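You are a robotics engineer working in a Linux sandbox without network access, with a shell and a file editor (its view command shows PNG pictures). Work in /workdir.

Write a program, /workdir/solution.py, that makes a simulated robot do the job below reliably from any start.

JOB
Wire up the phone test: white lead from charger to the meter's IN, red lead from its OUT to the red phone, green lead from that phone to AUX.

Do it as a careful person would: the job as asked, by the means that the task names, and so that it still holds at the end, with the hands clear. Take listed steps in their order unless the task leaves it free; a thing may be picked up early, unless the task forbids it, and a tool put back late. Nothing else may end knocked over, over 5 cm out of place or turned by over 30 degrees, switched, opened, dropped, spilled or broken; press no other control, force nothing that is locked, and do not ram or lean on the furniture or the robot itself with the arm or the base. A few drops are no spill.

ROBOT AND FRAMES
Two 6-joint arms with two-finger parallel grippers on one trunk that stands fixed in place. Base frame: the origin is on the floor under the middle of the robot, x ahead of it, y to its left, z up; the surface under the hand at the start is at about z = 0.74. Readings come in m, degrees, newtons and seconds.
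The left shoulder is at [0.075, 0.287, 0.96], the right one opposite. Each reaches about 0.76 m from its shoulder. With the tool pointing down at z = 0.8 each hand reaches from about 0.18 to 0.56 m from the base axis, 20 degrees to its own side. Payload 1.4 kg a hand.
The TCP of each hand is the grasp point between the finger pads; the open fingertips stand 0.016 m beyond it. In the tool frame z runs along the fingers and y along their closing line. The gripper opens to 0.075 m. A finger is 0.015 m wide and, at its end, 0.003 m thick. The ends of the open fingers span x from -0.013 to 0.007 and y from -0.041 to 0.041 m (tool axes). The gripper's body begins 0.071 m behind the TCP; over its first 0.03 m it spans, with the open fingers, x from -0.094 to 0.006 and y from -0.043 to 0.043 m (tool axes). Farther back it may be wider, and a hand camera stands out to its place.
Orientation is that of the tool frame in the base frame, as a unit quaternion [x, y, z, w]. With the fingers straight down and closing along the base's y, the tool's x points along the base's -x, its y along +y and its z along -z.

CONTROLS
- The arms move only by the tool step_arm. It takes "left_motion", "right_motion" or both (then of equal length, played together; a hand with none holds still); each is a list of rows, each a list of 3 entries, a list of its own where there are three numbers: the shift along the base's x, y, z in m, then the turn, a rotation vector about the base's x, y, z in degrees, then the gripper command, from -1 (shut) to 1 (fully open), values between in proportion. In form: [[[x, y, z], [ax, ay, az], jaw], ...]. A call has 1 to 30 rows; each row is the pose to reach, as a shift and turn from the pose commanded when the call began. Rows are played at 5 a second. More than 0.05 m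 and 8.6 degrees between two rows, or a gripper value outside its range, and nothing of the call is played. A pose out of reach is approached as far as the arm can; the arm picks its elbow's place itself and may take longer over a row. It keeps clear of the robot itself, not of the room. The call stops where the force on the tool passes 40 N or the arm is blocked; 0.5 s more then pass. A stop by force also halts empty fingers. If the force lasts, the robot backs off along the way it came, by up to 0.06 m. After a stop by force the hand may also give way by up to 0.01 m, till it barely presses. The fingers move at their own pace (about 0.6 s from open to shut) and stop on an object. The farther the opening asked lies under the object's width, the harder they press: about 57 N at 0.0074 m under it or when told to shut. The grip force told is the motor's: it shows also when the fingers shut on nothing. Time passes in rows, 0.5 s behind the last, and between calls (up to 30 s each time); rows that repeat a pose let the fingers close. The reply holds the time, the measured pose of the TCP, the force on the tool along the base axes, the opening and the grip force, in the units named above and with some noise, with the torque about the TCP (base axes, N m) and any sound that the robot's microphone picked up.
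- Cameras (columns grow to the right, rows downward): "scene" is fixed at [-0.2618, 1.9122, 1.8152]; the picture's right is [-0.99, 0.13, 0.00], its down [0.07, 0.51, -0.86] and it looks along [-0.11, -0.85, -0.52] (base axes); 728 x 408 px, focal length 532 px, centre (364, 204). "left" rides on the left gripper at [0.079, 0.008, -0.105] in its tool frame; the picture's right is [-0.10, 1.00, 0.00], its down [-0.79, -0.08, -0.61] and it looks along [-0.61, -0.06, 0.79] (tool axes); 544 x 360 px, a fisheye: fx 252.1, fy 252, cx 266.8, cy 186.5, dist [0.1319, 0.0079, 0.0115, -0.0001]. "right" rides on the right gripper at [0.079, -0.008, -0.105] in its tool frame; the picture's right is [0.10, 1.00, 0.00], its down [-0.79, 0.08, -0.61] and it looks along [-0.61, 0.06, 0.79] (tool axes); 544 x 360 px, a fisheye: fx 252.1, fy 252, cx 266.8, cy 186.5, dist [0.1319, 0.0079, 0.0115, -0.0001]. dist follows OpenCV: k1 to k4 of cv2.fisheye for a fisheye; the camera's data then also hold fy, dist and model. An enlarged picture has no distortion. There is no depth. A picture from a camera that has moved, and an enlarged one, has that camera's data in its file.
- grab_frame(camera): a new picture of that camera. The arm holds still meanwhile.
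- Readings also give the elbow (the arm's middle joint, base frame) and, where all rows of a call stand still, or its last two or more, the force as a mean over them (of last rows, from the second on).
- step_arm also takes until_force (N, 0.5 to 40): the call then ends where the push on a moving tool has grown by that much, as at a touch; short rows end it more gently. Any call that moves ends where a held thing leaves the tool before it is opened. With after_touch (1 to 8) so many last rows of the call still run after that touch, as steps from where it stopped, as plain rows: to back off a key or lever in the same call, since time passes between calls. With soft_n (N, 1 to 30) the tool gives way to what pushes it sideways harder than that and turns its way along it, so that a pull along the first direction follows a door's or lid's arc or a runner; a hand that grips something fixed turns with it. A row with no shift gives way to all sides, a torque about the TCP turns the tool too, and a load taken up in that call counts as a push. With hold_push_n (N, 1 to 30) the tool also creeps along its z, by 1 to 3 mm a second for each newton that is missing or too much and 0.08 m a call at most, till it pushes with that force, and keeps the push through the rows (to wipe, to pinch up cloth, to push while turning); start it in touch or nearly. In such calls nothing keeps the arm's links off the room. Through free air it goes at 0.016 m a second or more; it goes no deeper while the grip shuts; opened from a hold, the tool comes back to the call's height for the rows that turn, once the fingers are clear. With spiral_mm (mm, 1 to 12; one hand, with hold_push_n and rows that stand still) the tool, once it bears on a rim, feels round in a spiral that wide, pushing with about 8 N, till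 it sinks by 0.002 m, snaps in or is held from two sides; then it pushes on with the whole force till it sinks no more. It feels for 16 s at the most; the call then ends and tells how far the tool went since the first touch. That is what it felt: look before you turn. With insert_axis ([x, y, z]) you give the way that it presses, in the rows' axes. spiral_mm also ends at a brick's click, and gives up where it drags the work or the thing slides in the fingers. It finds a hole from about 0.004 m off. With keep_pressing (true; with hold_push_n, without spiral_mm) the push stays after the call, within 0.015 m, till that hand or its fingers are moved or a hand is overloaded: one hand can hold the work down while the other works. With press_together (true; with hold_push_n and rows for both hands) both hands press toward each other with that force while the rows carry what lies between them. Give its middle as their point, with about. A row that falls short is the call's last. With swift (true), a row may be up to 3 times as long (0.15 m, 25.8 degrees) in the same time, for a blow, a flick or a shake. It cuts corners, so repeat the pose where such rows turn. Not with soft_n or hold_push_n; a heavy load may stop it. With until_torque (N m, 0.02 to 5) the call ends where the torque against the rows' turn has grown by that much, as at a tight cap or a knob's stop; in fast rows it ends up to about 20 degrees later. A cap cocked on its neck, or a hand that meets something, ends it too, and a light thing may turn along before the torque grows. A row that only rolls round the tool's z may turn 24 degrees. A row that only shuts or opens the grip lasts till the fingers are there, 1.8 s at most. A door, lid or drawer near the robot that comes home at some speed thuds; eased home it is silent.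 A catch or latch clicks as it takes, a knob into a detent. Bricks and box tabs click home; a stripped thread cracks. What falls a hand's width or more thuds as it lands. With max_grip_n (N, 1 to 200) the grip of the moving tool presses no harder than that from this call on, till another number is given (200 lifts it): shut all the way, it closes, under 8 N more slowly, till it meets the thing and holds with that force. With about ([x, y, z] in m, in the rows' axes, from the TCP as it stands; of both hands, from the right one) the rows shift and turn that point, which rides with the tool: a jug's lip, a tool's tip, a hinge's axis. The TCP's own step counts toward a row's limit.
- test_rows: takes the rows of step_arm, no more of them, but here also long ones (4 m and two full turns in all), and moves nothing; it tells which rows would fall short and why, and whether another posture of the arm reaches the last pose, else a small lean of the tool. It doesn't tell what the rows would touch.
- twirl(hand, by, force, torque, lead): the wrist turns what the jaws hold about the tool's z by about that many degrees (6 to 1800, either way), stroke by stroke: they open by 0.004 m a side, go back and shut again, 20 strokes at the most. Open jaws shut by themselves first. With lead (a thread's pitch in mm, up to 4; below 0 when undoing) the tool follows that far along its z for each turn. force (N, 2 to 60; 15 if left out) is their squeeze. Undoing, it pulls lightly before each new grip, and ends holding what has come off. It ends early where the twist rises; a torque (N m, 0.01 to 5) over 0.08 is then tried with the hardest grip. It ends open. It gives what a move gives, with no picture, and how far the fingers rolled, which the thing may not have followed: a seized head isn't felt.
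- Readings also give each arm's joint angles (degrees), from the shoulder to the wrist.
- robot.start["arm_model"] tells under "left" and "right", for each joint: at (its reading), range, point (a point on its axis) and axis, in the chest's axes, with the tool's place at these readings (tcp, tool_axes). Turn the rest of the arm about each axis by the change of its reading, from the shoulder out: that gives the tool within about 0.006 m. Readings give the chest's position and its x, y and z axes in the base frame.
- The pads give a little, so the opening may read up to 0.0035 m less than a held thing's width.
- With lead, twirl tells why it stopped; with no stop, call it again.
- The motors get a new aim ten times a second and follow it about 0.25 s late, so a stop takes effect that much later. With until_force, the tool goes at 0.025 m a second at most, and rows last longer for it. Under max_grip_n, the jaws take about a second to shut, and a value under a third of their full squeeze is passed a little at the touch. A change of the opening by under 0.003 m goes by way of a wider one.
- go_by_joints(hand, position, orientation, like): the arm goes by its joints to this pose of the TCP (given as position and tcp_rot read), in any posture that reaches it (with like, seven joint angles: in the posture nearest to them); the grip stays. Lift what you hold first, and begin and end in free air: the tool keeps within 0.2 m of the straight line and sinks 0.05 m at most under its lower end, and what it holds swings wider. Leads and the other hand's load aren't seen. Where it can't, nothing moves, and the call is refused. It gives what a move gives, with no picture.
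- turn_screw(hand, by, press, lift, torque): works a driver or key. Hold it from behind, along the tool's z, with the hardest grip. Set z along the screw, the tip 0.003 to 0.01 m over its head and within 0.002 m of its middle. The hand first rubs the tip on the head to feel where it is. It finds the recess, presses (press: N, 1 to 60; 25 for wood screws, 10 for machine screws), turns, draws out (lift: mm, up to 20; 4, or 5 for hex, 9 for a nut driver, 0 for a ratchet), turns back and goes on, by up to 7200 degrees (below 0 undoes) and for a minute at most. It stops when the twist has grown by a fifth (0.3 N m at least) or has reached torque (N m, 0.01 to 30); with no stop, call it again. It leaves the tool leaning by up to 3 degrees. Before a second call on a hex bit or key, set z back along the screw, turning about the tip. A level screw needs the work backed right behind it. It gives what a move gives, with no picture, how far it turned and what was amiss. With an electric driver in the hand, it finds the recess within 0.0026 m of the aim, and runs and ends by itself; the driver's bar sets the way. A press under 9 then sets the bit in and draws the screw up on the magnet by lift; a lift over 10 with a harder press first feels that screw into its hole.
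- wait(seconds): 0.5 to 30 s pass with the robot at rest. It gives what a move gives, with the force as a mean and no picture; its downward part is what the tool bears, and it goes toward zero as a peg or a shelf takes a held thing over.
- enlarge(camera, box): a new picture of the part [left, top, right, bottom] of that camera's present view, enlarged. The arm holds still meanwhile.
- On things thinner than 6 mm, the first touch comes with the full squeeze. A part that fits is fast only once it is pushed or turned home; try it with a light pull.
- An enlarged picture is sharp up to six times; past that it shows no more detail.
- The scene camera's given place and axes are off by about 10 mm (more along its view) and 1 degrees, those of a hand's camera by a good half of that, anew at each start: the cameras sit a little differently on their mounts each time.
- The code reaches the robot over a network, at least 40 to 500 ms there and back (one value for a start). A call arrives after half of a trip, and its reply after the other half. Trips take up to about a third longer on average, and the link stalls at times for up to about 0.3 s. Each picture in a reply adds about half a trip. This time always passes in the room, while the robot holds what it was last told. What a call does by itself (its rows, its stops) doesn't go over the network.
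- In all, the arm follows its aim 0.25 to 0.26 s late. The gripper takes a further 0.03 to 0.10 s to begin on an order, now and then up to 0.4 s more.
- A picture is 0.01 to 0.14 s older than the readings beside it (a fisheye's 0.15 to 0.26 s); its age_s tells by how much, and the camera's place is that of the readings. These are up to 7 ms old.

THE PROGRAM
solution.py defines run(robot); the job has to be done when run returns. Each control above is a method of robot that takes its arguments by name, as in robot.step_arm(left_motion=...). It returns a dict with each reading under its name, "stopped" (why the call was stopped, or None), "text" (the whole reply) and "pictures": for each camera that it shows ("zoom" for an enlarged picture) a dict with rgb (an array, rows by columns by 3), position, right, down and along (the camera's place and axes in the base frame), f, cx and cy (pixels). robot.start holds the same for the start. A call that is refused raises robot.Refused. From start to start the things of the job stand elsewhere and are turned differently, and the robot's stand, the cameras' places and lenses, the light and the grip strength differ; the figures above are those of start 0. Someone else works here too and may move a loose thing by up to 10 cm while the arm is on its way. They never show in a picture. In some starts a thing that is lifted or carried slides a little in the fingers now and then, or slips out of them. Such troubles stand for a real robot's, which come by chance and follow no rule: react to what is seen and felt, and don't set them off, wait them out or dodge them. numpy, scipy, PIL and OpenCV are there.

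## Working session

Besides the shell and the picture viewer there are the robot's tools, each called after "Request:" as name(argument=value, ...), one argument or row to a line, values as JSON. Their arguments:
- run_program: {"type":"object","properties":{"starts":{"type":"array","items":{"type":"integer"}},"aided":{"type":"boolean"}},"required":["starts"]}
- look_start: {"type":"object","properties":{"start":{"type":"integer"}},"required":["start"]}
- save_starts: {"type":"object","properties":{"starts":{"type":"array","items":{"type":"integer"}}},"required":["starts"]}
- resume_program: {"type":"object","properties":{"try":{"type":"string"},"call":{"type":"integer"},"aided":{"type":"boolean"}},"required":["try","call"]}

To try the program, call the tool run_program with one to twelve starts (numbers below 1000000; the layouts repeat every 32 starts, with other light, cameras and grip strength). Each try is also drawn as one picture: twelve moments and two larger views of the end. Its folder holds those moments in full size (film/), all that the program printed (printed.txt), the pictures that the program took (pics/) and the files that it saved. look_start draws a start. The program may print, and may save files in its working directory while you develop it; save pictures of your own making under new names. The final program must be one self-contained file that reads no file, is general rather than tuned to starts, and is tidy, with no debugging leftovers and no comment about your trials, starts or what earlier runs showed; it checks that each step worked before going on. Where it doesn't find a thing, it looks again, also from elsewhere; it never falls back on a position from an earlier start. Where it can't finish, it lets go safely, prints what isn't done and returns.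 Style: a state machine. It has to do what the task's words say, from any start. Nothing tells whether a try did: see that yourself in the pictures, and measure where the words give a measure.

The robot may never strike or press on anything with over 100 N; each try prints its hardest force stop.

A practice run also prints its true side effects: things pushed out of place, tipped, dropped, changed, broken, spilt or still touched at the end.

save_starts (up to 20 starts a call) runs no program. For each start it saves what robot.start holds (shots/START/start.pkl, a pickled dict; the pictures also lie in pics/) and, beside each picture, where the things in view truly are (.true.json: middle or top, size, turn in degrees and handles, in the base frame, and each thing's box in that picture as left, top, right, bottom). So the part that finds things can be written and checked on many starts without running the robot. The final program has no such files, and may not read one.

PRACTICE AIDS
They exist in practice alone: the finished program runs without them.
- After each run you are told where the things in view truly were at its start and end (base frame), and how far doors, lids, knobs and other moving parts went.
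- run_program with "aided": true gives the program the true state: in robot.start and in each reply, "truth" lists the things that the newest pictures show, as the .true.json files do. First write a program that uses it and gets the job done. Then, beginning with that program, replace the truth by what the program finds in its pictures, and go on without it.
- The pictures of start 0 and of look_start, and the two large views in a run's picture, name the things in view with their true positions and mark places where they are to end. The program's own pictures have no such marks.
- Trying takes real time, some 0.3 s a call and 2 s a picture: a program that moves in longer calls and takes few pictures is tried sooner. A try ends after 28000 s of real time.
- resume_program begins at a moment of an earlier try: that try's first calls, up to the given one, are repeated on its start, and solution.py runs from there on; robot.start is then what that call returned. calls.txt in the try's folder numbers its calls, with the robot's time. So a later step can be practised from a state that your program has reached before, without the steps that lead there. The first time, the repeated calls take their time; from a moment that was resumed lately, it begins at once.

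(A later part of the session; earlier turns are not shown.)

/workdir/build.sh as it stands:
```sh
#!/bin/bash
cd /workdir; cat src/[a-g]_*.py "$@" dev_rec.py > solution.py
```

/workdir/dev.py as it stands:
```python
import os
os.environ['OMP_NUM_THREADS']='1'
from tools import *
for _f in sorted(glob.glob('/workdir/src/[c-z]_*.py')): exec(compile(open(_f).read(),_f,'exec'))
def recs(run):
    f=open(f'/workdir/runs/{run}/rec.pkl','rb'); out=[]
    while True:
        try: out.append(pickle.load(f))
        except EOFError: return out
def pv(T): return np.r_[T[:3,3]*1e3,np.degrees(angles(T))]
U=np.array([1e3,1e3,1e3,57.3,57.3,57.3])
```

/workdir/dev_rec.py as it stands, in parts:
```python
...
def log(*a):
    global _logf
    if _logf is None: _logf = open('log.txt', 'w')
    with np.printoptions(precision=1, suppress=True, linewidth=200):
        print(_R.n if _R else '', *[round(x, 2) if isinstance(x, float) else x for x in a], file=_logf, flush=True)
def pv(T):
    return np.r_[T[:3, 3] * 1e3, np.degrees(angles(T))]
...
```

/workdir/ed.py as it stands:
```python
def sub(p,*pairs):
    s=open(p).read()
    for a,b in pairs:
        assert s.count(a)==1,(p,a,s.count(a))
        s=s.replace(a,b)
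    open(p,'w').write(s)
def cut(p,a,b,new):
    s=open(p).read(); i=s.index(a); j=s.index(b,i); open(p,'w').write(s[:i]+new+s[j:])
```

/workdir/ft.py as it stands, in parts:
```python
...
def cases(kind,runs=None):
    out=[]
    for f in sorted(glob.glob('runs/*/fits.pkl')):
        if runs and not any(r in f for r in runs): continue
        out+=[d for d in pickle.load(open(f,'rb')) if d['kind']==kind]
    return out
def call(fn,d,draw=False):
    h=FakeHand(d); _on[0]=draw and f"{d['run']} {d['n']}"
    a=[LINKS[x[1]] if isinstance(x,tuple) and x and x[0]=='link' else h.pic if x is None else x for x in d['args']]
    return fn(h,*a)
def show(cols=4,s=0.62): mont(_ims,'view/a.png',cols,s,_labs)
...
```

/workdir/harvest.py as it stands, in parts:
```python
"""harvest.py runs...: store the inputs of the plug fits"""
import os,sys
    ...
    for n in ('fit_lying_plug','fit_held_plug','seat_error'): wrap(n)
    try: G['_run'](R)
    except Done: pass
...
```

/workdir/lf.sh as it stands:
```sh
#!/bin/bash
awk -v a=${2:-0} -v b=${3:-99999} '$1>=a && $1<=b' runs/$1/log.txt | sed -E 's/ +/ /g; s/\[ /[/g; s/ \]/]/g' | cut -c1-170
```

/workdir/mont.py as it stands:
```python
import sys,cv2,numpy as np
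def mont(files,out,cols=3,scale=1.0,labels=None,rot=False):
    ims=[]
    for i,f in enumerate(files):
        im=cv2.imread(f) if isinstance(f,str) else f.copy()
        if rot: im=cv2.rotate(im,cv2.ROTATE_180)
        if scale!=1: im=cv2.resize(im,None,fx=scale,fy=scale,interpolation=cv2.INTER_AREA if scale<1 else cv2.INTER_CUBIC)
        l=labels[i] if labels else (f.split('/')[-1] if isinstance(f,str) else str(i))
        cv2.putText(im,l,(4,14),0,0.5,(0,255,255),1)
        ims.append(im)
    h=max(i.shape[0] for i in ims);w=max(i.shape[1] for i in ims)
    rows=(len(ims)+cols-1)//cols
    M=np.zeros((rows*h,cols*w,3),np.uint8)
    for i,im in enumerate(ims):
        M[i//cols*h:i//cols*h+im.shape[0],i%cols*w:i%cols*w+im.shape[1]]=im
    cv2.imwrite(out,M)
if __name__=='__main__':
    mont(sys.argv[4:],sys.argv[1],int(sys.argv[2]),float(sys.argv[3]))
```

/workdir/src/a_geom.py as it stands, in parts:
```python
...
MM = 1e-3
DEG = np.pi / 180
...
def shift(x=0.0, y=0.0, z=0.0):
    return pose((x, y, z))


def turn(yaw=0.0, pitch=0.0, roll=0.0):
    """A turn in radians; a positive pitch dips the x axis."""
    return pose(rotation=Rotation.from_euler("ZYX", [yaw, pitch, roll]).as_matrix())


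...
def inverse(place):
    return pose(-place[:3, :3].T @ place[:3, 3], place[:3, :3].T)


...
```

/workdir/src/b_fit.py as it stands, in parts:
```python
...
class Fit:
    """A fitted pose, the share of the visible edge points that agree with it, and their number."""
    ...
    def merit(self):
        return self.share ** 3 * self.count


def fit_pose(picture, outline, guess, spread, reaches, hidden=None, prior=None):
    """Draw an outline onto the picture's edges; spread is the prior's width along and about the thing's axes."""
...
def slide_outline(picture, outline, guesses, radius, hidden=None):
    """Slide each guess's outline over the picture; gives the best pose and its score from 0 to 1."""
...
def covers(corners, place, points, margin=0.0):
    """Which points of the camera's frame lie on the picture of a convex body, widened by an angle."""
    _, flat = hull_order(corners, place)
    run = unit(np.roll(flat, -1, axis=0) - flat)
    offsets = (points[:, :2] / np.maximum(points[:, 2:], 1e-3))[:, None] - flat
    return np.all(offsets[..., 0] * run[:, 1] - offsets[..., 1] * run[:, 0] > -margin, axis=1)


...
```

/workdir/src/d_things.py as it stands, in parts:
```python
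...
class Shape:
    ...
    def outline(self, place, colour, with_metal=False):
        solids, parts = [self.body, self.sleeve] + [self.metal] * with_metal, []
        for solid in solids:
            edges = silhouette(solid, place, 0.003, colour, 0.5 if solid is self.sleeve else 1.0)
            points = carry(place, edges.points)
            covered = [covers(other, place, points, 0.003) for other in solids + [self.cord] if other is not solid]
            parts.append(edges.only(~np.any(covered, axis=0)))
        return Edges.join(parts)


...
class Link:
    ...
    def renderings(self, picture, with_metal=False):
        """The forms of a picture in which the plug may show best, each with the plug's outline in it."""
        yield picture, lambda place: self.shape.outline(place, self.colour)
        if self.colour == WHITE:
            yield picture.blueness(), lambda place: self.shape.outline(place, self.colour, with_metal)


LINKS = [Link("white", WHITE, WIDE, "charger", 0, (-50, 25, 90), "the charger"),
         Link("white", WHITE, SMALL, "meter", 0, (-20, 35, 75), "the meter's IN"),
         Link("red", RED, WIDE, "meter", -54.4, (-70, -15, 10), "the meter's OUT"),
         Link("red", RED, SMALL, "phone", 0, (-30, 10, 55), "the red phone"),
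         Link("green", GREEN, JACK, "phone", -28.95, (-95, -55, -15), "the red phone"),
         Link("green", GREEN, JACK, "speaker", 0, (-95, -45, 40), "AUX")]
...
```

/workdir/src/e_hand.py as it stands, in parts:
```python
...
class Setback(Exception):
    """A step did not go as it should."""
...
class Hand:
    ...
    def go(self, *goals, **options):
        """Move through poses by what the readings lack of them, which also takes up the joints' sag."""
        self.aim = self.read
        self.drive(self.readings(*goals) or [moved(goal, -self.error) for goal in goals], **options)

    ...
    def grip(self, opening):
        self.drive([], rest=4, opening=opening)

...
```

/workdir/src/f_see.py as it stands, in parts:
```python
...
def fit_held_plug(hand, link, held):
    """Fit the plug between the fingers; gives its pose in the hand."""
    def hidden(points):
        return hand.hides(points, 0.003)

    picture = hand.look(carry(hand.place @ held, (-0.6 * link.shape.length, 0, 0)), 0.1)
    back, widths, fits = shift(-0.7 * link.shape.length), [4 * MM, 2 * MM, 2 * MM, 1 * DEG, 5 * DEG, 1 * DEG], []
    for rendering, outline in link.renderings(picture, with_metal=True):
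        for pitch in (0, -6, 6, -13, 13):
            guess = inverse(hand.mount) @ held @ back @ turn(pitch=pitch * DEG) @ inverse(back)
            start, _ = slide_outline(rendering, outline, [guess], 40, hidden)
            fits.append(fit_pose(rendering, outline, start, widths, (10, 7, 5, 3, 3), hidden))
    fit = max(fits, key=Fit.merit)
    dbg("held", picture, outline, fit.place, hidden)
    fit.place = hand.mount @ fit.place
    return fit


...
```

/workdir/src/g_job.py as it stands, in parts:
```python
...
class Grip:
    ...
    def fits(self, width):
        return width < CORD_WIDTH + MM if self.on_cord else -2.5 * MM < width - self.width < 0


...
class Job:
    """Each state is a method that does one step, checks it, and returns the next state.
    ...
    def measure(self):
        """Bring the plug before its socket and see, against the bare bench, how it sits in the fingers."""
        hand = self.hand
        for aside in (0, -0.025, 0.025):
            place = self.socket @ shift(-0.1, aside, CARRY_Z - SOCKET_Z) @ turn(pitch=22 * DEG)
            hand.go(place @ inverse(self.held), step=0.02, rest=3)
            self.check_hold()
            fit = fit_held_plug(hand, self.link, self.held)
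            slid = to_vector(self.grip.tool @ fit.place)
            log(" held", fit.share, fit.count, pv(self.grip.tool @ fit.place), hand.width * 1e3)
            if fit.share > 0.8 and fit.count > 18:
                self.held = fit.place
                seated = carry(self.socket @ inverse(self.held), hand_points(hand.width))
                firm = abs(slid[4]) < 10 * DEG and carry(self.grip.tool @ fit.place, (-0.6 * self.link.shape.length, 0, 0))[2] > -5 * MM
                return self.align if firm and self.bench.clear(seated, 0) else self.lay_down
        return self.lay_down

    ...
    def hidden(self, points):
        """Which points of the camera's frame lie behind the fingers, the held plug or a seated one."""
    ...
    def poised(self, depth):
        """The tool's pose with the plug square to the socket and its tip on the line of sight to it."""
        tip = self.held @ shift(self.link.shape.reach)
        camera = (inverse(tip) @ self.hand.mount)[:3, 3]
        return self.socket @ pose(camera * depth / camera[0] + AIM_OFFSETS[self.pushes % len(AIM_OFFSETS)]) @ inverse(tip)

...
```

```bash
cd /workdir && python - <<'E'
from ed import *
sub('src/d_things.py',("covered = [covers(other, place, points, 0.003) for other in solids + [self.cord] if other is not solid]",
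 "covered = [covers(other, place, points, -0.003 if other is self.metal else 0.003)\n                       for other in solids + [self.cord] if other is not solid]"))
E
cat > t_held.py <<'E'
from ft import *
import sys
np.set_printoptions(precision=1,suppress=True,linewidth=200)
for i,d in enumerate(cases('fit_held_plug',['023','024'])):
    if d['args'][0][1]>1: continue
    f=call(fit_held_plug,d,str(i) in sys.argv)
    print(i,d['run'][4:],d['n'],d['args'][0][1],'old',round(d['out'][1],2),d['out'][2],pv(inverse(d['args'][1])@d['out'][0])[[0,2,4]],'new',round(f.share,2),f.count,pv(inverse(d['args'][1])@f.place)[[0,2,4]])
import ft
if ft._ims: show()
E
time python t_held.py
```

```text
0 start13 356 0 old 1.0 66 [-0.9 -0.3  0.5] new 1.0 69 [-1.1 -0.2  0.5]
1 start13 414 1 old 0.91 44 [ 0.6 -0.1 -0.9] new 0.98 47 [ 0.4 -0.  -0.8]
6 start17 221 0 old 0.98 72 [-0.3 -0.5  0.2] new 0.98 75 [-0.3 -0.5  0.2]
7 start17 275 1 old 0.88 40 [-0.3 -0.3  0.4] new 0.97 58 [-0.4 -0.2  0.2]
12 start21 161 0 old 0.99 55 [ 0.5 -0.8  0.4] new 0.99 55 [ 0.5 -0.8  0.4]
13 start21 226 1 old 0.99 41 [ 0.1 -0.4  0.1] new 1.0 43 [-0.1 -0.3  0.1]
18 start23 240 0 old 0.99 61 [ 0.  -0.7  0.1] new 0.98 62 [ 0.  -0.7  0.1]
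19 start23 296 1 old 0.93 39 [0.3 0.3 0.8] new 0.93 39 [0.2 0.3 0.8]
24 start36 234 0 old 0.99 52 [ 0.4 -0.3 -0.2] new 0.95 53 [ 0.4 -0.3 -0.2]
25 start36 292 1 old 0.99 41 [ 0.   0.1 -0.4] new 0.99 41 [ 0.   0.1 -0.4]
30 start41 221 0 old 1.0 63 [ 0.1 -0.7 -0.7] new 1.0 64 [-0.  -0.7 -0.7]
31 start41 292 1 old 0.94 36 [ 0.4  0.4 -0.1] new 0.97 39 [ 0.4  0.4 -0.2]
41 start48 197 0 old 1.0 59 [ 0.4 -0.8 -0.3] new 1.0 61 [ 0.3 -0.7 -0.3]
42 start48 245 1 old 0.99 35 [1.2 0.1 2.7] new 0.99 35 [1.2 0.1 2.7]
47 start51 190 0 old 1.0 69 [-1. -1.  0.] new 1.0 71 [-1.1 -1.   0. ]
48 start51 251 1 old 0.91 40 [0.5 0.5 0.3] new 0.95 41 [0.3 0.6 0.3]
53 start56 257 0 old 0.99 57 [-0.6 -0.6  0. ] new 0.99 59 [-0.7 -0.6  0. ]
54 start56 317 1 old 0.93 34 [0.3 0.3 0.1] new 0.93 34 [0.3 0.3 0.1]
60 start58 169 0 old 0.98 64 [ 0.3 -1.   0. ] new 0.97 66 [ 0.2 -0.9  0.1]
61 start58 228 1 old 0.98 47 [ 1.  -0.2 -0.4] new 0.99 49 [ 0.6 -0.1 -0.3]
66 start60 206 0 old 0.98 65 [ 0.2 -0.6 -0.1] new 0.97 67 [ 0.6 -0.7 -0.3]
67 start60 273 1 old 0.86 42 [ 0.2  0.  -0.3] new 0.93 45 [-0.2  0.2 -0.3]
72 start63 274 0 old 0.97 56 [-0.6 -0.7  0.2] new 0.95 57 [-0.6 -0.8  0.2]
73 start63 341 1 old 0.78 34 [ 0.   0.5 -0.8] new 0.82 36 [ 0.1  0.5 -0.9]
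74 start63 343 1 old 0.9 26 [ 1.1 -0.5 12.9] new 0.9 26 [ 1.1 -0.5 12.9]
75 start63 369 1 old 0.8 35 [ 0.  -0.   0.2] new 0.88 38 [ 0.5 -0.2 -0.1]
real	0m39.140s
user	0m30.946s
sys	0m2.650s
```

```bash
cd /workdir && python - <<'E'
from ed import *
sub('src/f_see.py',('''    back, widths, fits = shift(-0.7 * link.shape.length), [4 * MM, 2 * MM, 2 * MM, 1 * DEG, 5 * DEG, 1 * DEG], []
    for rendering, outline in link.renderings(picture, with_metal=True):
        for pitch in (0, -6, 6, -13, 13):
            guess = inverse(hand.mount) @ held @ back @ turn(pitch=pitch * DEG) @ inverse(back)
            start, _ = slide_outline(rendering, outline, [guess], 40, hidden)
            fits.append(fit_pose(rendering, outline, start, widths, (10, 7, 5, 3, 3), hidden))
    fit = max(fits, key=Fit.merit)
''','''    back, widths = shift(-0.7 * link.shape.length), [4 * MM, 2 * MM, 2 * MM, 1 * DEG, 5 * DEG, 1 * DEG]
    fit = Fit(inverse(hand.mount) @ held)
    for pitch, (rendering, outline) in product((0, -6, 6, -13, 13), link.renderings(picture, with_metal=True)):
        guess = inverse(hand.mount) @ held @ back @ turn(pitch=pitch * DEG) @ inverse(back)
        start, _ = slide_outline(rendering, outline, [guess], 40, hidden)
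        other = fit_pose(rendering, outline, start, widths, (10, 7, 5, 3, 3), hidden)
        fit = other if other.merit() > (1 + abs(pitch) / 40) * fit.merit() else fit
'''))
sub('src/g_job.py',("if fit.share > 0.8 and fit.count > 18:","if fit.share > 0.75 and fit.count > 15:"))
E
sed -i 's/if d\[.args.\]\[0\]\[1\]>1: continue/pass/' t_held.py; python t_held.py | awk '{print}' | sed -E 's/ +/ /g' | awk '$4==1 || $4>3' | cut -c1-110
```

```text
1 start13 414 1 old 0.91 44 [ 0.6 -0.1 -0.9] new 0.98 47 [ 0.4 -0. -0.8]
4 start13 612 4 old 1.0 28 [-0.5 -0.6 0.9] new 1.0 28 [-0.5 -0.6 0.9]
5 start13 672 5 old 1.0 31 [-0.3 -0.4 -0.3] new 1.0 31 [-0.3 -0.4 -0.3]
7 start17 275 1 old 0.88 40 [-0.3 -0.3 0.4] new 0.97 58 [-0.4 -0.2 0.2]
10 start17 456 4 old 0.93 20 [-0.1 -0.2 -0.2] new 0.93 20 [-0.1 -0.2 -0.2]
11 start17 522 5 old 1.0 35 [ 0. -0. 0.4] new 1.0 35 [ 0. -0. 0.4]
13 start21 226 1 old 0.99 41 [ 0.1 -0.4 0.1] new 1.0 43 [-0.1 -0.3 0.1]
16 start21 384 4 old 1.0 20 [0.7 0.5 0.2] new 1.0 20 [0.7 0.5 0.2]
17 start21 444 5 old 1.0 26 [0.2 0.6 0.4] new 1.0 26 [0.2 0.6 0.4]
19 start23 296 1 old 0.93 39 [0.3 0.3 0.8] new 0.93 39 [0.2 0.3 0.8]
22 start23 473 4 old 1.0 27 [ 0.1 -0.7 -0.7] new 1.0 27 [ 0.1 -0.7 -0.7]
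23 start23 540 5 old 1.0 25 [ 0.1 1. -0.1] new 1.0 25 [ 0.1 1. -0.1]
25 start36 292 1 old 0.99 41 [ 0. 0.1 -0.4] new 0.99 41 [ 0. 0.1 -0.4]
28 start36 475 4 old 1.0 26 [ 0.4 -0.5 0.8] new 1.0 26 [ 0.4 -0.5 0.8]
29 start36 537 5 old 1.0 27 [ 0.6 -0.1 0.2] new 1.0 27 [ 0.6 -0.1 0.2]
31 start41 292 1 old 0.94 36 [ 0.4 0.4 -0.1] new 0.97 39 [ 0.4 0.4 -0.2]
42 start48 245 1 old 0.99 35 [1.2 0.1 2.7] new 0.99 35 [1.2 0.1 2.7]
45 start48 401 4 old 1.0 24 [ 0.3 0.2 -0.2] new 1.0 24 [ 0.3 0.2 -0.2]
46 start48 462 5 old 1.0 25 [0.1 0.2 1.6] new 1.0 25 [0.1 0.2 1.6]
48 start51 251 1 old 0.91 40 [0.5 0.5 0.3] new 0.95 41 [0.3 0.6 0.3]
51 start51 431 4 old 1.0 26 [-0.5 -0.7 -0. ] new 1.0 26 [-0.5 -0.7 -0. ]
52 start51 492 5 old 1.0 23 [ 0.6 1.2 -0.6] new 1.0 23 [ 0.6 1.2 -0.6]
54 start56 317 1 old 0.93 34 [0.3 0.3 0.1] new 0.93 34 [0.3 0.3 0.1]
57 start56 507 4 old 1.0 36 [ 0.1 -1.3 -0.1] new 1.0 36 [ 0.1 -1.3 -0.1]
58 start56 581 5 old 0.85 23 [ 0.7 0.3 -1.3] new 0.83 22 [ 0.4 0.4 -0.7]
59 start56 628 5 old 1.0 32 [ 0.8 0.9 -1.9] new 1.0 32 [ 0.8 0.9 -1.9]
61 start58 228 1 old 0.98 47 [ 1. -0.2 -0.4] new 0.99 49 [ 0.6 -0.1 -0.3]
64 start58 391 4 old 1.0 26 [-0.3 -0.1 -0.5] new 1.0 26 [-0.3 -0.1 -0.5]
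65 start58 452 5 old 1.0 24 [-0.3 -0.4 0.7] new 1.0 24 [-0.3 -0.4 0.7]
67 start60 273 1 old 0.86 42 [ 0.2 0. -0.3] new 0.93 45 [-0.2 0.2 -0.3]
70 start60 455 4 old 1.0 30 [ 0.8 0.4 -0.2] new 1.0 30 [ 0.8 0.4 -0.2]
71 start60 519 5 old 1.0 27 [ 0.5 1. -0.5] new 1.0 27 [ 0.5 1. -0.5]
73 start63 341 1 old 0.78 34 [ 0. 0.5 -0.8] new 0.82 36 [ 0.1 0.5 -0.9]
74 start63 343 1 old 0.9 26 [ 1.1 -0.5 12.9] new 0.79 35 [ 0.1 0.5 -0.9]
75 start63 369 1 old 0.8 35 [ 0. -0. 0.2] new 0.88 38 [ 0.5 -0.2 -0.1]
78 start63 549 4 old 1.0 21 [0.5 0.1 0.7] new 1.0 21 [0.5 0.1 0.7]
79 start63 582 4 old 1.0 21 [ 0.1 0.3 -1.3] new 1.0 20 [-0.1 0.3 -1. ]
80 start63 642 5 old 1.0 31 [-0.2 -0.2 -0.6] new 1.0 30 [-0.4 -0.2 -0.4]
```

```bash
cd /workdir && cat > x_trouble.py <<'E'


_CAP = 2800
_done = set()
def _drop(job, key):
    if key in _done: return
    _done.add(key)
    log("INJECT", key)
    hand = job.hand
    hand.grip(hand.width + 0.012); hand.grip(0)
    raise Setback("injected slip")
_measure, _push, _lay, _align = Job.measure, Job.push, Job.lay_down, Job.align
def measure(self):
    out = _measure(self)
    if LINKS.index(self.link) in (0, 3): _drop(self, ('m', LINKS.index(self.link)))
    return out
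def align(self):
    if LINKS.index(self.link) in (1, 4) and ('a', LINKS.index(self.link)) not in _done:
        self.hand.go(self.poised(-0.02), step=0.015, rest=3)
        _drop(self, ('a', LINKS.index(self.link)))
    return _align(self)
def lay_down(self):
    if len(self.moves) == 1: _drop(self, 'lay')
    return _lay(self)
Job.measure, Job.align, Job.lay_down = measure, align, lay_down
E
./build.sh x_trouble.py; python -c "import solution"
```

```text
(no output)
```

Request:
run_program(
  starts=[38,39,43,34],
)

```text
start 38: the program ran to its end; ended at 1344 s after 736 calls; force stops 1, the hardest at 40 N; side effects: none; picture: runs/025_start38/film.png
truly, at the start (base frame, m): white lead middle [0.321, 0.162, 0.742]; white wide plug middle [0.439, 0.161, 0.744], turned -119.0 degrees; white small plug middle [0.372, 0.066, 0.744], turned -119.0 degrees; red lead middle [0.356, -0.022, 0.742]; red wide plug middle [0.451, 0.05, 0.744], turned -82.0 degrees; red small plug middle [0.455, -0.07, 0.744], turned -82.0 degrees; green lead middle [0.213, -0.255, 0.741]; green jack plug middle [0.287, -0.158, 0.744], turned -66.0 degrees; green jack plug middle [0.325, -0.272, 0.744], turned -66.0 degrees; burnt charging board middle [0.3, 0.39, 0.743], turned -90.0 degrees; new charging board middle [0.35, 0.5, 0.751], turned -90.0 degrees; board rest middle [0.35, 0.5, 0.744], turned -90.0 degrees; phone leaflet middle [0.566, 0.69, 0.882], turned -90.0 degrees
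truly, at the end (base frame, m): white lead middle [0.368, 0.107, 0.759]; white wide plug middle [0.461, 0.18, 0.78], turned -90.0 degrees; white small plug middle [0.461, 0.037, 0.779], turned -90.0 degrees; red lead middle [0.367, -0.09, 0.76]; red wide plug middle [0.461, -0.017, 0.78], turned -90.0 degrees; red small plug middle [0.461, -0.161, 0.78], turned -90.0 degrees; green lead middle [0.367, -0.255, 0.76]; green jack plug middle [0.464, -0.19, 0.78], turned -90.0 degrees; green jack plug middle [0.464, -0.32, 0.78], turned -90.0 degrees; burnt charging board middle [0.3, 0.39, 0.743], turned -90.0 degrees; new charging board middle [0.35, 0.5, 0.751], turned -90.0 degrees; board rest middle [0.35, 0.5, 0.744], turned -90.0 degrees; phone leaflet middle [0.566, 0.69, 0.882], turned -90.0 degrees
All three leads are plugged in.

start 39: the program ran to its end; ended at 1190 s after 809 calls; force stops 0; side effects: none; picture: runs/025_start39/film.png
truly, at the start (base frame, m): white lead middle [0.268, 0.26, 0.742]; white wide plug middle [0.377, 0.302, 0.744], turned -97.0 degrees; white small plug middle [0.351, 0.19, 0.744], turned -97.0 degrees; red lead middle [0.326, 0.098, 0.742]; red wide plug middle [0.422, 0.169, 0.744], turned -83.0 degrees; red small plug middle [0.424, 0.048, 0.744], turned -83.0 degrees; green lead middle [0.196, -0.097, 0.739]; green jack plug middle [0.274, -0.003, 0.744], turned -68.0 degrees; green jack plug middle [0.307, -0.118, 0.744], turned -68.0 degrees; burnt charging board middle [0.3, 0.54, 0.743], turned -90.0 degrees
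truly, at the end (base frame, m): white lead middle [0.368, 0.258, 0.759]; white wide plug middle [0.461, 0.33, 0.78], turned -90.0 degrees; white small plug middle [0.461, 0.187, 0.779], turned -90.0 degrees; red lead middle [0.367, 0.06, 0.76]; red wide plug middle [0.461, 0.133, 0.78], turned -90.0 degrees; red small plug middle [0.461, -0.011, 0.78], turned -90.0 degrees; green lead middle [0.367, -0.105, 0.76]; green jack plug middle [0.464, -0.04, 0.78], turned -90.0 degrees; green jack plug middle [0.464, -0.17, 0.78], turned -89.0 degrees; burnt charging board middle [0.3, 0.54, 0.743], turned -90.0 degrees; board rest middle [0.35, 0.65, 0.744], turned -90.0 degrees; new charging board middle [0.35, 0.65, 0.751], turned -90.0 degrees
All three leads are plugged in.

start 43: the program ran to its end; ended at 1441 s after 823 calls; force stops 0; side effects: none; picture: runs/025_start43/film.png
truly, at the start (base frame, m): white lead middle [0.252, 0.167, 0.743]; white wide plug middle [0.366, 0.196, 0.745], turned -103.0 degrees; white small plug middle [0.326, 0.088, 0.744], turned -104.0 degrees; red lead middle [0.345, 0.162, 0.742]; red wide plug middle [0.455, 0.208, 0.744], turned -96.0 degrees; red small plug middle [0.43, 0.09, 0.744], turned -96.0 degrees; green lead middle [0.239, -0.156, 0.742]; green jack plug middle [0.34, -0.087, 0.744], turned -84.0 degrees; green jack plug middle [0.34, -0.208, 0.744], turned -84.0 degrees; burnt charging board middle [0.3, 0.49, 0.743], turned -90.0 degrees
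truly, at the end (base frame, m): white lead middle [0.368, 0.207, 0.76]; white wide plug middle [0.461, 0.28, 0.78], turned -90.0 degrees; white small plug middle [0.461, 0.137, 0.78], turned -90.0 degrees; red lead middle [0.367, 0.013, 0.76]; red wide plug middle [0.461, 0.083, 0.78], turned -90.0 degrees; red small plug middle [0.461, -0.061, 0.78], turned -90.0 degrees; green lead middle [0.367, -0.155, 0.76]; green jack plug middle [0.464, -0.09, 0.78], turned -90.0 degrees; green jack plug middle [0.464, -0.22, 0.78], turned -90.0 degrees; burnt charging board middle [0.3, 0.49, 0.743], turned -90.0 degrees; board rest middle [0.35, 0.6, 0.744], turned -90.0 degrees; new charging board middle [0.35, 0.6, 0.751], turned -90.0 degrees
All three leads are plugged in.

start 34: the program ran to its end; ended at 1090 s after 693 calls; force stops 0; side effects: none; picture: runs/025_start34/film.png
truly, at the start (base frame, m): white lead middle [0.338, 0.306, 0.742]; white wide plug middle [0.385, 0.414, 0.744], turned -52.0 degrees; white small plug middle [0.446, 0.316, 0.744], turned -52.0 degrees; red lead middle [0.336, 0.112, 0.742]; red wide plug middle [0.455, 0.106, 0.744], turned -122.0 degrees; red small plug middle [0.38, 0.011, 0.744], turned -122.0 degrees; green lead middle [0.326, -0.074, 0.742]; green jack plug middle [0.442, -0.037, 0.744], turned -101.0 degrees; green jack plug middle [0.408, -0.153, 0.744], turned -101.0 degrees; burnt charging board middle [0.3, 0.54, 0.743], turned -90.0 degrees
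truly, at the end (base frame, m): white lead middle [0.368, 0.258, 0.759]; white wide plug middle [0.461, 0.33, 0.78], turned -90.0 degrees; white small plug middle [0.461, 0.187, 0.779], turned -90.0 degrees; red lead middle [0.367, 0.06, 0.76]; red wide plug middle [0.461, 0.133, 0.78], turned -90.0 degrees; red small plug middle [0.461, -0.011, 0.78], turned -90.0 degrees; green lead middle [0.367, -0.105, 0.76]; green jack plug middle [0.464, -0.04, 0.78], turned -90.0 degrees; green jack plug middle [0.464, -0.17, 0.78], turned -90.0 degrees; burnt charging board middle [0.3, 0.54, 0.743], turned -90.0 degrees; board rest middle [0.35, 0.65, 0.744], turned -90.0 degrees; new charging board middle [0.35, 0.65, 0.751], turned -90.0 degrees
All three leads are plugged in.
```

```bash
cd /workdir; for s in 38 39 43 34; do echo "== $s"; grep -E 'INJECT|SETBACK|PUSHED|WITHDRAW| OUT ' runs/025_start$s/log.txt | grep -v 'injected\|LAY\|LINK' | sed -E 's/ +/ /g' | cut -c1-110; done; n=$(grep 'force on' runs/025_start38/log.txt | awk '{print $1}'); ./lf.sh 025_start38 $((n-22)) $((n+8)) | cut -c1-150
```

```text
== 38
82 INJECT lay
217 INJECT ('m', 0)
270 PUSHED 0 13 snap [ 8.2 0. 0.2 -0.1 0.2 0.2] 9.1
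297 INJECT ('a', 1)
365 PUSHED 1 13 snap [ 4.4 -0.4 -0.6 -0. 0.2 -0.5] 6.5
416 PUSHED 2 16 snap [ 9.1 0.3 -0. 0.4 -0.1 0.1] 9.1
441 INJECT ('m', 3)
509 PUSHED 3 13 snap [ 6.9 0.3 0. 0.3 -0. -0.1] 6.5
535 INJECT ('a', 4)
589 SETBACK stopped in row 1 (right hand): the force on the tool passed its limit at 40 N (the readings are fr
649 PUSHED 4 16 snap [12.9 -0. -0.3 0.3 0.3 0.4] 14.0
711 PUSHED 5 16 snap [12.1 -0.2 -0.2 0.1 0.3 0. ] 14.0
== 39
78 INJECT lay
210 INJECT ('m', 0)
269 PUSHED 0 13 snap [ 7.8 0.4 -0.2 0.1 -0.1 0.2] 9.1
293 INJECT ('a', 1)
364 PUSHED 1 5 snap [ 2.1 -0.6 -1.2 -0.4 -0.1 -0.2] 6.5
412 PUSHED 2 16 snap [ 8.4 -0.2 0.2 -0.3 0.1 -0.3] 9.1
437 INJECT ('m', 3)
510 PUSHED 3 13 snap [ 5.7 0.1 0.7 0.4 -0.3 -0.1] 6.5
536 INJECT ('a', 4)
598 SETBACK the phone is not where it was
659 SETBACK the phone is not where it was
722 PUSHED 4 19 snap [14.1 -0.2 0.4 0.1 0.4 -0.2] 14.0
784 PUSHED 5 16 snap [14.4 -0.2 0.7 -0.2 0.4 0.1] 14.0
== 43
120 INJECT lay
325 INJECT ('m', 0)
384 PUSHED 0 16 snap [ 8.3 -0.2 0.2 0.3 0.4 -0.2] 9.1
411 INJECT ('a', 1)
476 PUSHED 1 9 snap [ 4.6 -0.4 0.3 0. 0.3 -0.4] 6.5
525 PUSHED 2 16 snap [ 9. -0.1 0. -0.3 0.4 -0.5] 9.1
550 INJECT ('m', 3)
610 PUSHED 3 16 snap [ 6.8 0.1 -0. 0.3 0.3 0. ] 6.5
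639 INJECT ('a', 4)
731 PUSHED 4 16 snap [12.7 -0.3 0.1 0.3 0. -0.3] 14.0
798 PUSHED 5 16 snap [12.4 -0.4 -0.2 -0.2 0.1 0.4] 14.0
== 34
99 INJECT lay
194 INJECT ('m', 0)
246 PUSHED 0 13 snap [8. 0.4 0.3 0.2 0.3 0.2] 9.1
271 INJECT ('a', 1)
336 PUSHED 1 9 snap [ 4.7 0. -0.9 0.1 0.5 0.2] 6.5
399 PUSHED 2 19 snap [ 8.9 -0. 0.4 0.1 0. -0.2] 9.1
424 INJECT ('m', 3)
493 PUSHED 3 16 snap [ 7.3 0.2 -0.2 0.2 -0. -0.4] 6.5
519 INJECT ('a', 4)
599 PUSHED 4 16 snap [14.5 -0.1 -0.1 0.7 0.3 0.3] 14.0
668 PUSHED 5 16 snap [12.8 -0.4 1.3 -0.2 -0.3 -0.5] 14.0
569 SEEK
571 device 0.92 422 [5.5 -5. -1.5 0.2 0.6 -0.]
571 error [-6.1 1.1 -2.7] [-1.6 1.1 -4.1]
572 guess 0.99 [378. -361.8 744.] 0.0
572 guess 0.94 [395. -231.8 744.] 10.0
572 guess 0.72 [351. -360.8 744.] 0.0
572 guess 0.64 [369. -239.8 744.] -160.0
573 plug 1.0 65 [391.9 -363.9 739.9 -3.3 0.1 0.]
574 plug 1.0 59 [403.7 -229.8 745.6 14.6 0.4 0.]
574 FOUND 4 [404.5 -229.5 14.6] [-67.2 -36.8]
574 PLAN
574 pin 0 0
574 APPROACH
574 grip True 23.8 [-15.6 0. 0.] 33.0
576 plug 1.0 123 [399.8 -223.8 745.3 15.1 0.5 1.4]
576 spot [-3.1 6.8 0.9 0.5]
576 error [-0.9 -5.3 -5.4] [-0.2 1.4 -4.3]
578 plug 1.0 104 [402.3 -230.7 744.1 15. 0.5 0.]
578 spot [-2.5 -0.5 -0.3 -0.1]
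578 error [1.3 -4.2 -5.2] [-0.2 1.4 -4.3]
578 DESCEND
579 down [1.5 -0.2 11.9] [-0.1 0.5 2.]
580 down [0.2 -0.7 9.3] [-0.1 0.3 2.1]
581 down [0.5 0.7 7.2] [-0.1 -0.7 2.6]
582 down [-0.5 0.3 4.2] [-0.2 -0.5 2.]
583 down [-0.4 0.1 2.] [-0.3 -0.3 2.2]
584 down [-0.7 0.3 0.6] [-2.2 -0.6 2.1]
585 down [-0.5 -0.6 -0.1] [-2.1 -0. 2.3]
586 down [-0.3 0.1 -1.] [-2.6 -0.2 2.5]
587 down [-0.3 0.2 -1.2] [-1.3 -0.6 4.6]
588 down [-0.9 0.8 -1.8] [-5.4 -2.6 16.6]
588 TABLE jack plug [-0.9 0.8 -1.8] [-5.4 -2.6 16.6]
588 GRASP
589 SETBACK stopped in row 1 (right hand): the force on the tool passed its limit at 40 N (the readings are from after the stop); the commanded pose i
589 RECOVER
592 SEEK
592 TAKE_BEARINGS
594 wide 0.45 [480.2 -165.2 780.6 1.5 -0.1 3.9]
595 close 0.91 492 [478.7 -161.6 781.2 -1.8 -0.6 1.6]
595 error [-0.1 -6. -3.9] [-1.8 0.9 -3.8]
595 SEEK
597 device 0.86 441 [0.2 -3.2 -2.3 0.6 0.3 -0.8]
597 error [-4.6 -1.5 0.] [-1.8 1.6 -3.8]
```

```bash
cd /workdir && cat rd.py; python rd.py 025_start38 584 592; python - <<'E'
from dev import *
r=recs('025_start38')
for n in (588,589,590): print(r[n][1], r[n][2]['text'][:700],'\n')
E
cat runs/02[345]_*/log.txt | grep TABLE | sed -E 's/[][]/ /g' | awk '{print int($NF)}' | sort -n | uniq -c | tr '\n' ';'
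```

```text
"""rd.py RUN lo hi: readings"""
import sys,pickle,numpy as np
run=sys.argv[1]; lo,hi=map(int,sys.argv[2:4])
f=open(f'runs/{run}/rec.pkl','rb'); pickle.load(f); n=0
np.set_printoptions(precision=1,suppress=True,linewidth=200)
while n<hi:
    nm,k,out=pickle.load(f); n+=1
    if n<lo or nm!='step_arm': continue
    if isinstance(out,str): print(n,out); continue
    s='left' if 'left_motion' in k else 'right'
    print(n,s[0],len(k[s+'_motion']),round(out['t']),np.array(out[s+'_position'])*1e3,np.array(out[s+'_joint angles']),np.array(out[s+'_ft_force']),round(out[s+'_width']*1e3,1),out['stopped'] or '',out.get('heard',''))
584 r 3 1072 [ 378.9 -231.4  763. ] [ 10.7  19.6   0.  145.9 -19.5  85.3  -7.3] [-1.6  0.4  1.9] 23.4  
585 r 3 1073 [ 379.1 -232.3  762.3] [ 10.6  19.8   0.  145.9 -19.6  85.3  -7.3] [-2.5 -0.5  2.2] 23.4  
586 r 3 1075 [ 379.3 -231.6  761.4] [ 10.7  20.    0.  145.8 -19.7  85.3  -7.3] [-2.9 -1.5  3.7] 23.4  
587 r 3 1076 [ 379.3 -231.5  761.2] [ 10.7  20.1   0.  145.8 -19.8  85.3  -7.3] [-2.1 -0.2  4.4] 23.4  
588 r 3 1078 [ 378.7 -230.9  760.6] [ 10.8  20.2   0.  146.2 -20.5  85.4  -7.2] [-6.5 -4.8 17.3] 23.6  
589 r 4 1079 [ 381.9 -230.4  761.7] [ 10.7  20.3   0.  146.1 -21.2  85.2  -7. ] [1.4 1.  1.4] 7.6 stopped in row 1 (right hand): the force on the tool passed its limit at 40 N (the readings are from after the stop); the commanded pose is now the measured one 
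590 r 5 1081 [ 368.7 -230.7  767.3] [ 11.1  17.    0.  148.9 -20.7  85.3  -7. ] [ 1.8  0.8 -2.1] 7.3  
591 r 4 1082 [ 368.5 -231.   767.2] [ 11.2  17.    0.  148.9 -20.6  85.4  -7. ] [ 2.3 -1.  -2.5] 25.4  
592 r 6 1085 [ 370.9 -230.4  874.7] [ 11.2  -5.2   0.  139.3  10.2  85.5  -7. ] [ 0.3 -0.3 -2.1] 25.4  
{'right_motion': [[[0.0001894418471699577, -0.00012553167436732404, -0.0008000000000000229], [0.049269544857330816, -0.10258870186941098, -0.04067468435991825], np.float64(-0.3653333333333333)], [[0.0001894418471699577, -0.00012553167436732404, -0.0008000000000000229], [0.049269544857330816, -0.10258870186941098, -0.04067468435991825], np.float64(-0.3653333333333333)], [[0.0001894418471699577, -0.00012553167436732404, -0.0008000000000000229], [0.049269544857330816, -0.10258870186941098, -0.04067468435991825], np.float64(-0.3653333333333333)]]} t: 1077.7
left_position: [0.2903, 0.3859, 0.9982]
left_tcp_rot: [-0.009, 0.996, 0.013, 0.091]
left_ft_force: [0.4, 1.5, -0.3]
left_mean force: [-0.1, -0.22, 0.38]
left_torque: [0.04, -0.01, 0.01]
left_width: 0.0213
left_finger_force: 0.0
left_joint angles: [-18.7, -6.1, 0.0, 105.3, 70.4, 88.2, -17.5]
left_elbow: [0.0529, 0.2973, 1.2234]
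right_position: [0.3787, -0.2309, 0.7606]
right_tcp_rot: [-0.161, 0.941, 0.047, 0.293]
right_ft_force: [-6.5, -4.8, 17.3]
right_mean force: [-5.38, -2.61, 16.55]
right_torque: [0.11, 0.25, 0.17]
right_width: 0.0236
right_finger_force: 0.0
right_joint angles: [10.8, 20.2, 0.0, 146.2, -20.5, 85.4, -7.2]
right_elbow: [0.1663, -0.2771, 1.2081]
right joints allow  

{'right_motion': [[[0.0, 0.0, 0.0], [0.0, 0.0, 0.0], -1.0], [[0.0, 0.0, 0.0], [0.0, 0.0, 0.0], -1.0], [[0.0, 0.0, 0.0], [0.0, 0.0, 0.0], -1.0], [[0.0, 0.0, 0.0], [0.0, 0.0, 0.0], -1.0]]} t: 1078.8
left_position: [0.2903, 0.386, 0.9982]
left_tcp_rot: [-0.009, 0.996, 0.013, 0.091]
left_ft_force: [-1.4, 0.1, -0.1]
left_mean force: [-0.05, 0.12, 0.21]
left_torque: [0.03, -0.01, -0.01]
left_width: 0.0213
left_finger_force: 0.0
left_joint angles: [-18.7, -6.0, 0.0, 105.3, 70.4, 88.2, -17.5]
left_elbow: [0.0529, 0.2973, 1.2234]
right_position: [0.3819, -0.2304, 0.7617]
right_tcp_rot: [-0.159, 0.94, 0.05, 0.298]
right_ft_force: [1.4, 1.0, 1.4]
right_mean force: [-5.8, -2.03, 15.84]
right_torque: [-0.02, 0.04, 0.0]
right_width: 0.0076
right_finger_force: 55.7
right_joint angles: [10.7, 20.3, 0.0, 146.1, -21.2, 85.2, -7.0]
right_elbow: [0.1703, -0.2781, 1.2081]
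right joints allow a tu 

{'right_motion': [[[-0.004019720044499853, 1.7304168378473594e-06, 0.001994013519981297], [-0.00016268694323296026, 0.00438952540852689, 0.00023086122207081276], -1.0], [[-0.00803944008899965, 3.4608336757224745e-06, 0.003988027039962705], [-0.00032537388646465705, 0.008779050817054391, 0.00046172244414233437], -1.0], [[-0.012059160133499502, 5.191250513569834e-06, 0.005982040559944002], [-0.0004880608296991918, 0.013168576225584603, 0.0006925836662111803], -1.0], [[-0.012059160133499502, 5.191250513569834e-06, 0.005982040559944002], [-0.0004880608296991918, 0.013168576225584603, 0.0006925836662111803], -1.0], [[-0.012059160133499502, 5.191250513569834e-06, 0.005982040559944002], [-0.0004880608296991918, 0.013168576225584603, 0.0006925836662111803], -1.0]]} t: 1080.7
left_position: [0.2903, 0.386, 0.9983]
left_tcp_rot: [-0.009, 0.996, 0.013, 0.091]
left_ft_force: [-0.3, -0.2, -1.1]
left_mean force: [-0.89, -0.46, -0.37]
left_torque: [0.01, -0.01, 0.03]
left_width: 0.0213
left_finger_force: 0.1
left_joint angles: [-18.7, -6.0, 0.0, 105.2, 70.4, 88.2, -17.5]
left_elbow: [0.0529, 0.2973, 1.2234]
right_position: [0.3687, -0.2307, 0.7673]
right_tcp_rot: [-0.162, 0.94, 0.05, 0.297]
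right_ft_force: [1.8, 0.8, -2.1]
right_mean force: [2.3, -0.11, -2.77]
right_torque: [0.02, -0.03, 0.05]
right_width: 0.0073
right_finger_force: 55.1
right_joint angles: [11.1, 17.0, 0.0, 148.9, -20.7, 85.3, -7.0]
right_elbow: [0.1556, -0.2805, 1.2147]
right joints allow a 

     34 5;     54 6;     35 7;     24 8;     27 9;     11 10;      6 11;      2 12;      2 13;      3 14;      1 16;      1 17;
```

```bash
cd /workdir && ./lf.sh 025_start39 536 700 | grep -vE 'down|guess|creep| plug ' | cut -c1-130 | awk '$1>=586 && $1<=600 || $1>=646 && $1<=660 || $1>=685'; python replay.py 025_start39 592-598 653-659
```

```text
591 GRASP
592 width 7.0
593 MEASURE
595 held 1.0 27 [-0.6 0. -0.7 0.9 -0.8 -0.] 7.0
595 ALIGN
597 device 0.02 2 [-0.1 0. -0. 0. 0. -0.]
598 device 0.02 2 [0. -0. -0.2 -0. 0. 0.]
598 SETBACK the phone is not where it was
598 RECOVER
652 GRASP
653 width 7.4
654 MEASURE
656 held 1.0 28 [-0. 0. -1. 0.5 -0.4 -0.1] 7.4
656 ALIGN
658 device 0.05 5 [-0.3 0.1 0.9 0. -0. -0.]
659 device 0.04 4 [1.4 -0.1 0.3 -0. 0. 0.1]
659 SETBACK the phone is not where it was
659 RECOVER
686 GRASP
687 width 7.5
688 MEASURE
690 held 0.98 21 [-0.2 0. -0.5 0.3 -1. -0.] 7.5
690 ALIGN
692 device 0.97 130 [2.4 0.6 0.5 -0.3 -1. -0.3]
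692 error [0.5 -11.1 -2.2] [2.4 1.9 -5.2]
694 device 0.77 140 [0.8 -2.7 -1. -0.2 0. -0.]
694 error [-0.4 -8.4 -1.5] [2.7 1.8 -4.9]
699 device 0.62 122 [-0.2 0.3 0.4 -0.1 0.1 -0.]
699 error [-0.2 -8.7 -2.1] [2.8 1.7 -4.8]
699 aligned [-7.8 1.4] [-7.8 -1.9 2.7 -0.1 -0.3 -0.2]
```

View /workdir/view/a.png

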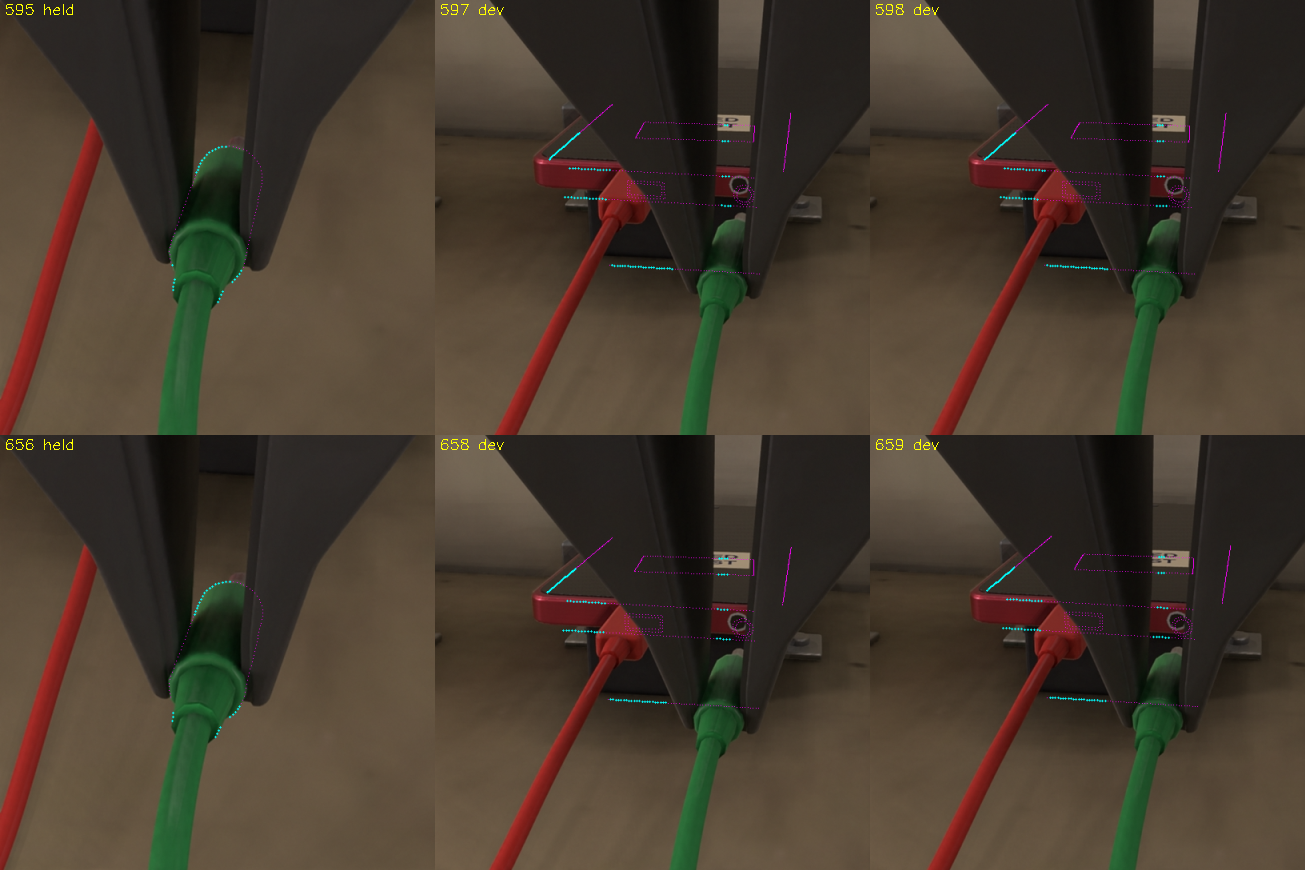

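```bash
cd /workdir && python - <<'E'
from ed import *
sub('harvest.py',("    try: G['_run'](R)","""    td=G['track_device']
    def track(hand,look,place,radius,hidden):
        job=hidden.__self__; L=G['LINKS']
        d=dict(kind='track',run=run,mount=hand.mount,read=hand.read,error=hand.error,width=hand.width,held=job.held,link=L.index(job.link),plugged=[L.index(l) for l in job.bench.plugged],devices=dict(job.bench.devices),name=[k for k,v in G['LOOKS'].items() if v is look][0],radius=radius,place=hand.place)
        try: out=td(hand,look,place,radius,hidden)
        finally: d.update(n=R.n,png=R.png,meta=R.meta,after=hand.place); data.append(d)
        d['ok']=out is not None
        return out
    G['track_device']=track
    try: G['_run'](R)"""))
E
nohup python harvest.py 025_start39 025_start38 024_start63 024_start56 023_start21 > /tmp/h1.txt 2>&1 &
nohup python harvest.py 025_start43 025_start34 024_start58 024_start60 024_start48 > /tmp/h2.txt 2>&1 &
python - <<'E'
import glob,re
for f in sorted(glob.glob('runs/02[345]_*/log.txt')):
    on=False; out=[]
    for l in open(f):
        w=l.split()
        if w[1]=='LINK': link=w[2]
        if w[1] in('ALIGN',): on=True
        if w[1] in('RELEASE','RECOVER'): on=False
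        if on and w[1]=='device' and link in '34': out.append((link,float(w[2]),int(w[3])))
    print(f[5:16],*[f"L{k}: min share {min([s for a,s,c in out if a==k],default=0)} min n {min([c for a,s,c in out if a==k],default=0)} " for k in '34'])
E
```

```text
023_start13 L3: min share 1.0 min n 242  L4: min share 0.77 min n 128 
023_start17 L3: min share 1.0 min n 205  L4: min share 0.76 min n 149 
023_start21 L3: min share 1.0 min n 202  L4: min share 0.92 min n 175 
023_start23 L3: min share 1.0 min n 288  L4: min share 0.83 min n 156 
024_start36 L3: min share 1.0 min n 252  L4: min share 0.97 min n 140 
024_start41 L3: min share 0.0 min n 0  L4: min share 0 min n 0 
024_start48 L3: min share 1.0 min n 248  L4: min share 0.97 min n 137 
024_start51 L3: min share 1.0 min n 285  L4: min share 0.91 min n 182 
024_start56 L3: min share 0.99 min n 256  L4: min share 0.8 min n 126 
024_start58 L3: min share 1.0 min n 254  L4: min share 0.97 min n 115 
024_start60 L3: min share 1.0 min n 221  L4: min share 0.94 min n 187 
024_start63 L3: min share 1.0 min n 242  L4: min share 0.82 min n 143 
025_start34 L3: min share 0.99 min n 210  L4: min share 0.96 min n 144 
025_start38 L3: min share 1.0 min n 208  L4: min share 0.97 min n 184 
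025_start39 L3: min share 1.0 min n 257  L4: min share 0.02 min n 2 
025_start43 L3: min share 1.0 min n 236  L4: min share 0.97 min n 151 
```

```bash
cd /workdir && python replay.py 025_start39 692-694 699-722; python - <<'E'
import cv2
im=cv2.imread('/workdir/view/a.png'); print(im.shape)
E
```

```text
(674, 1348, 3)
```

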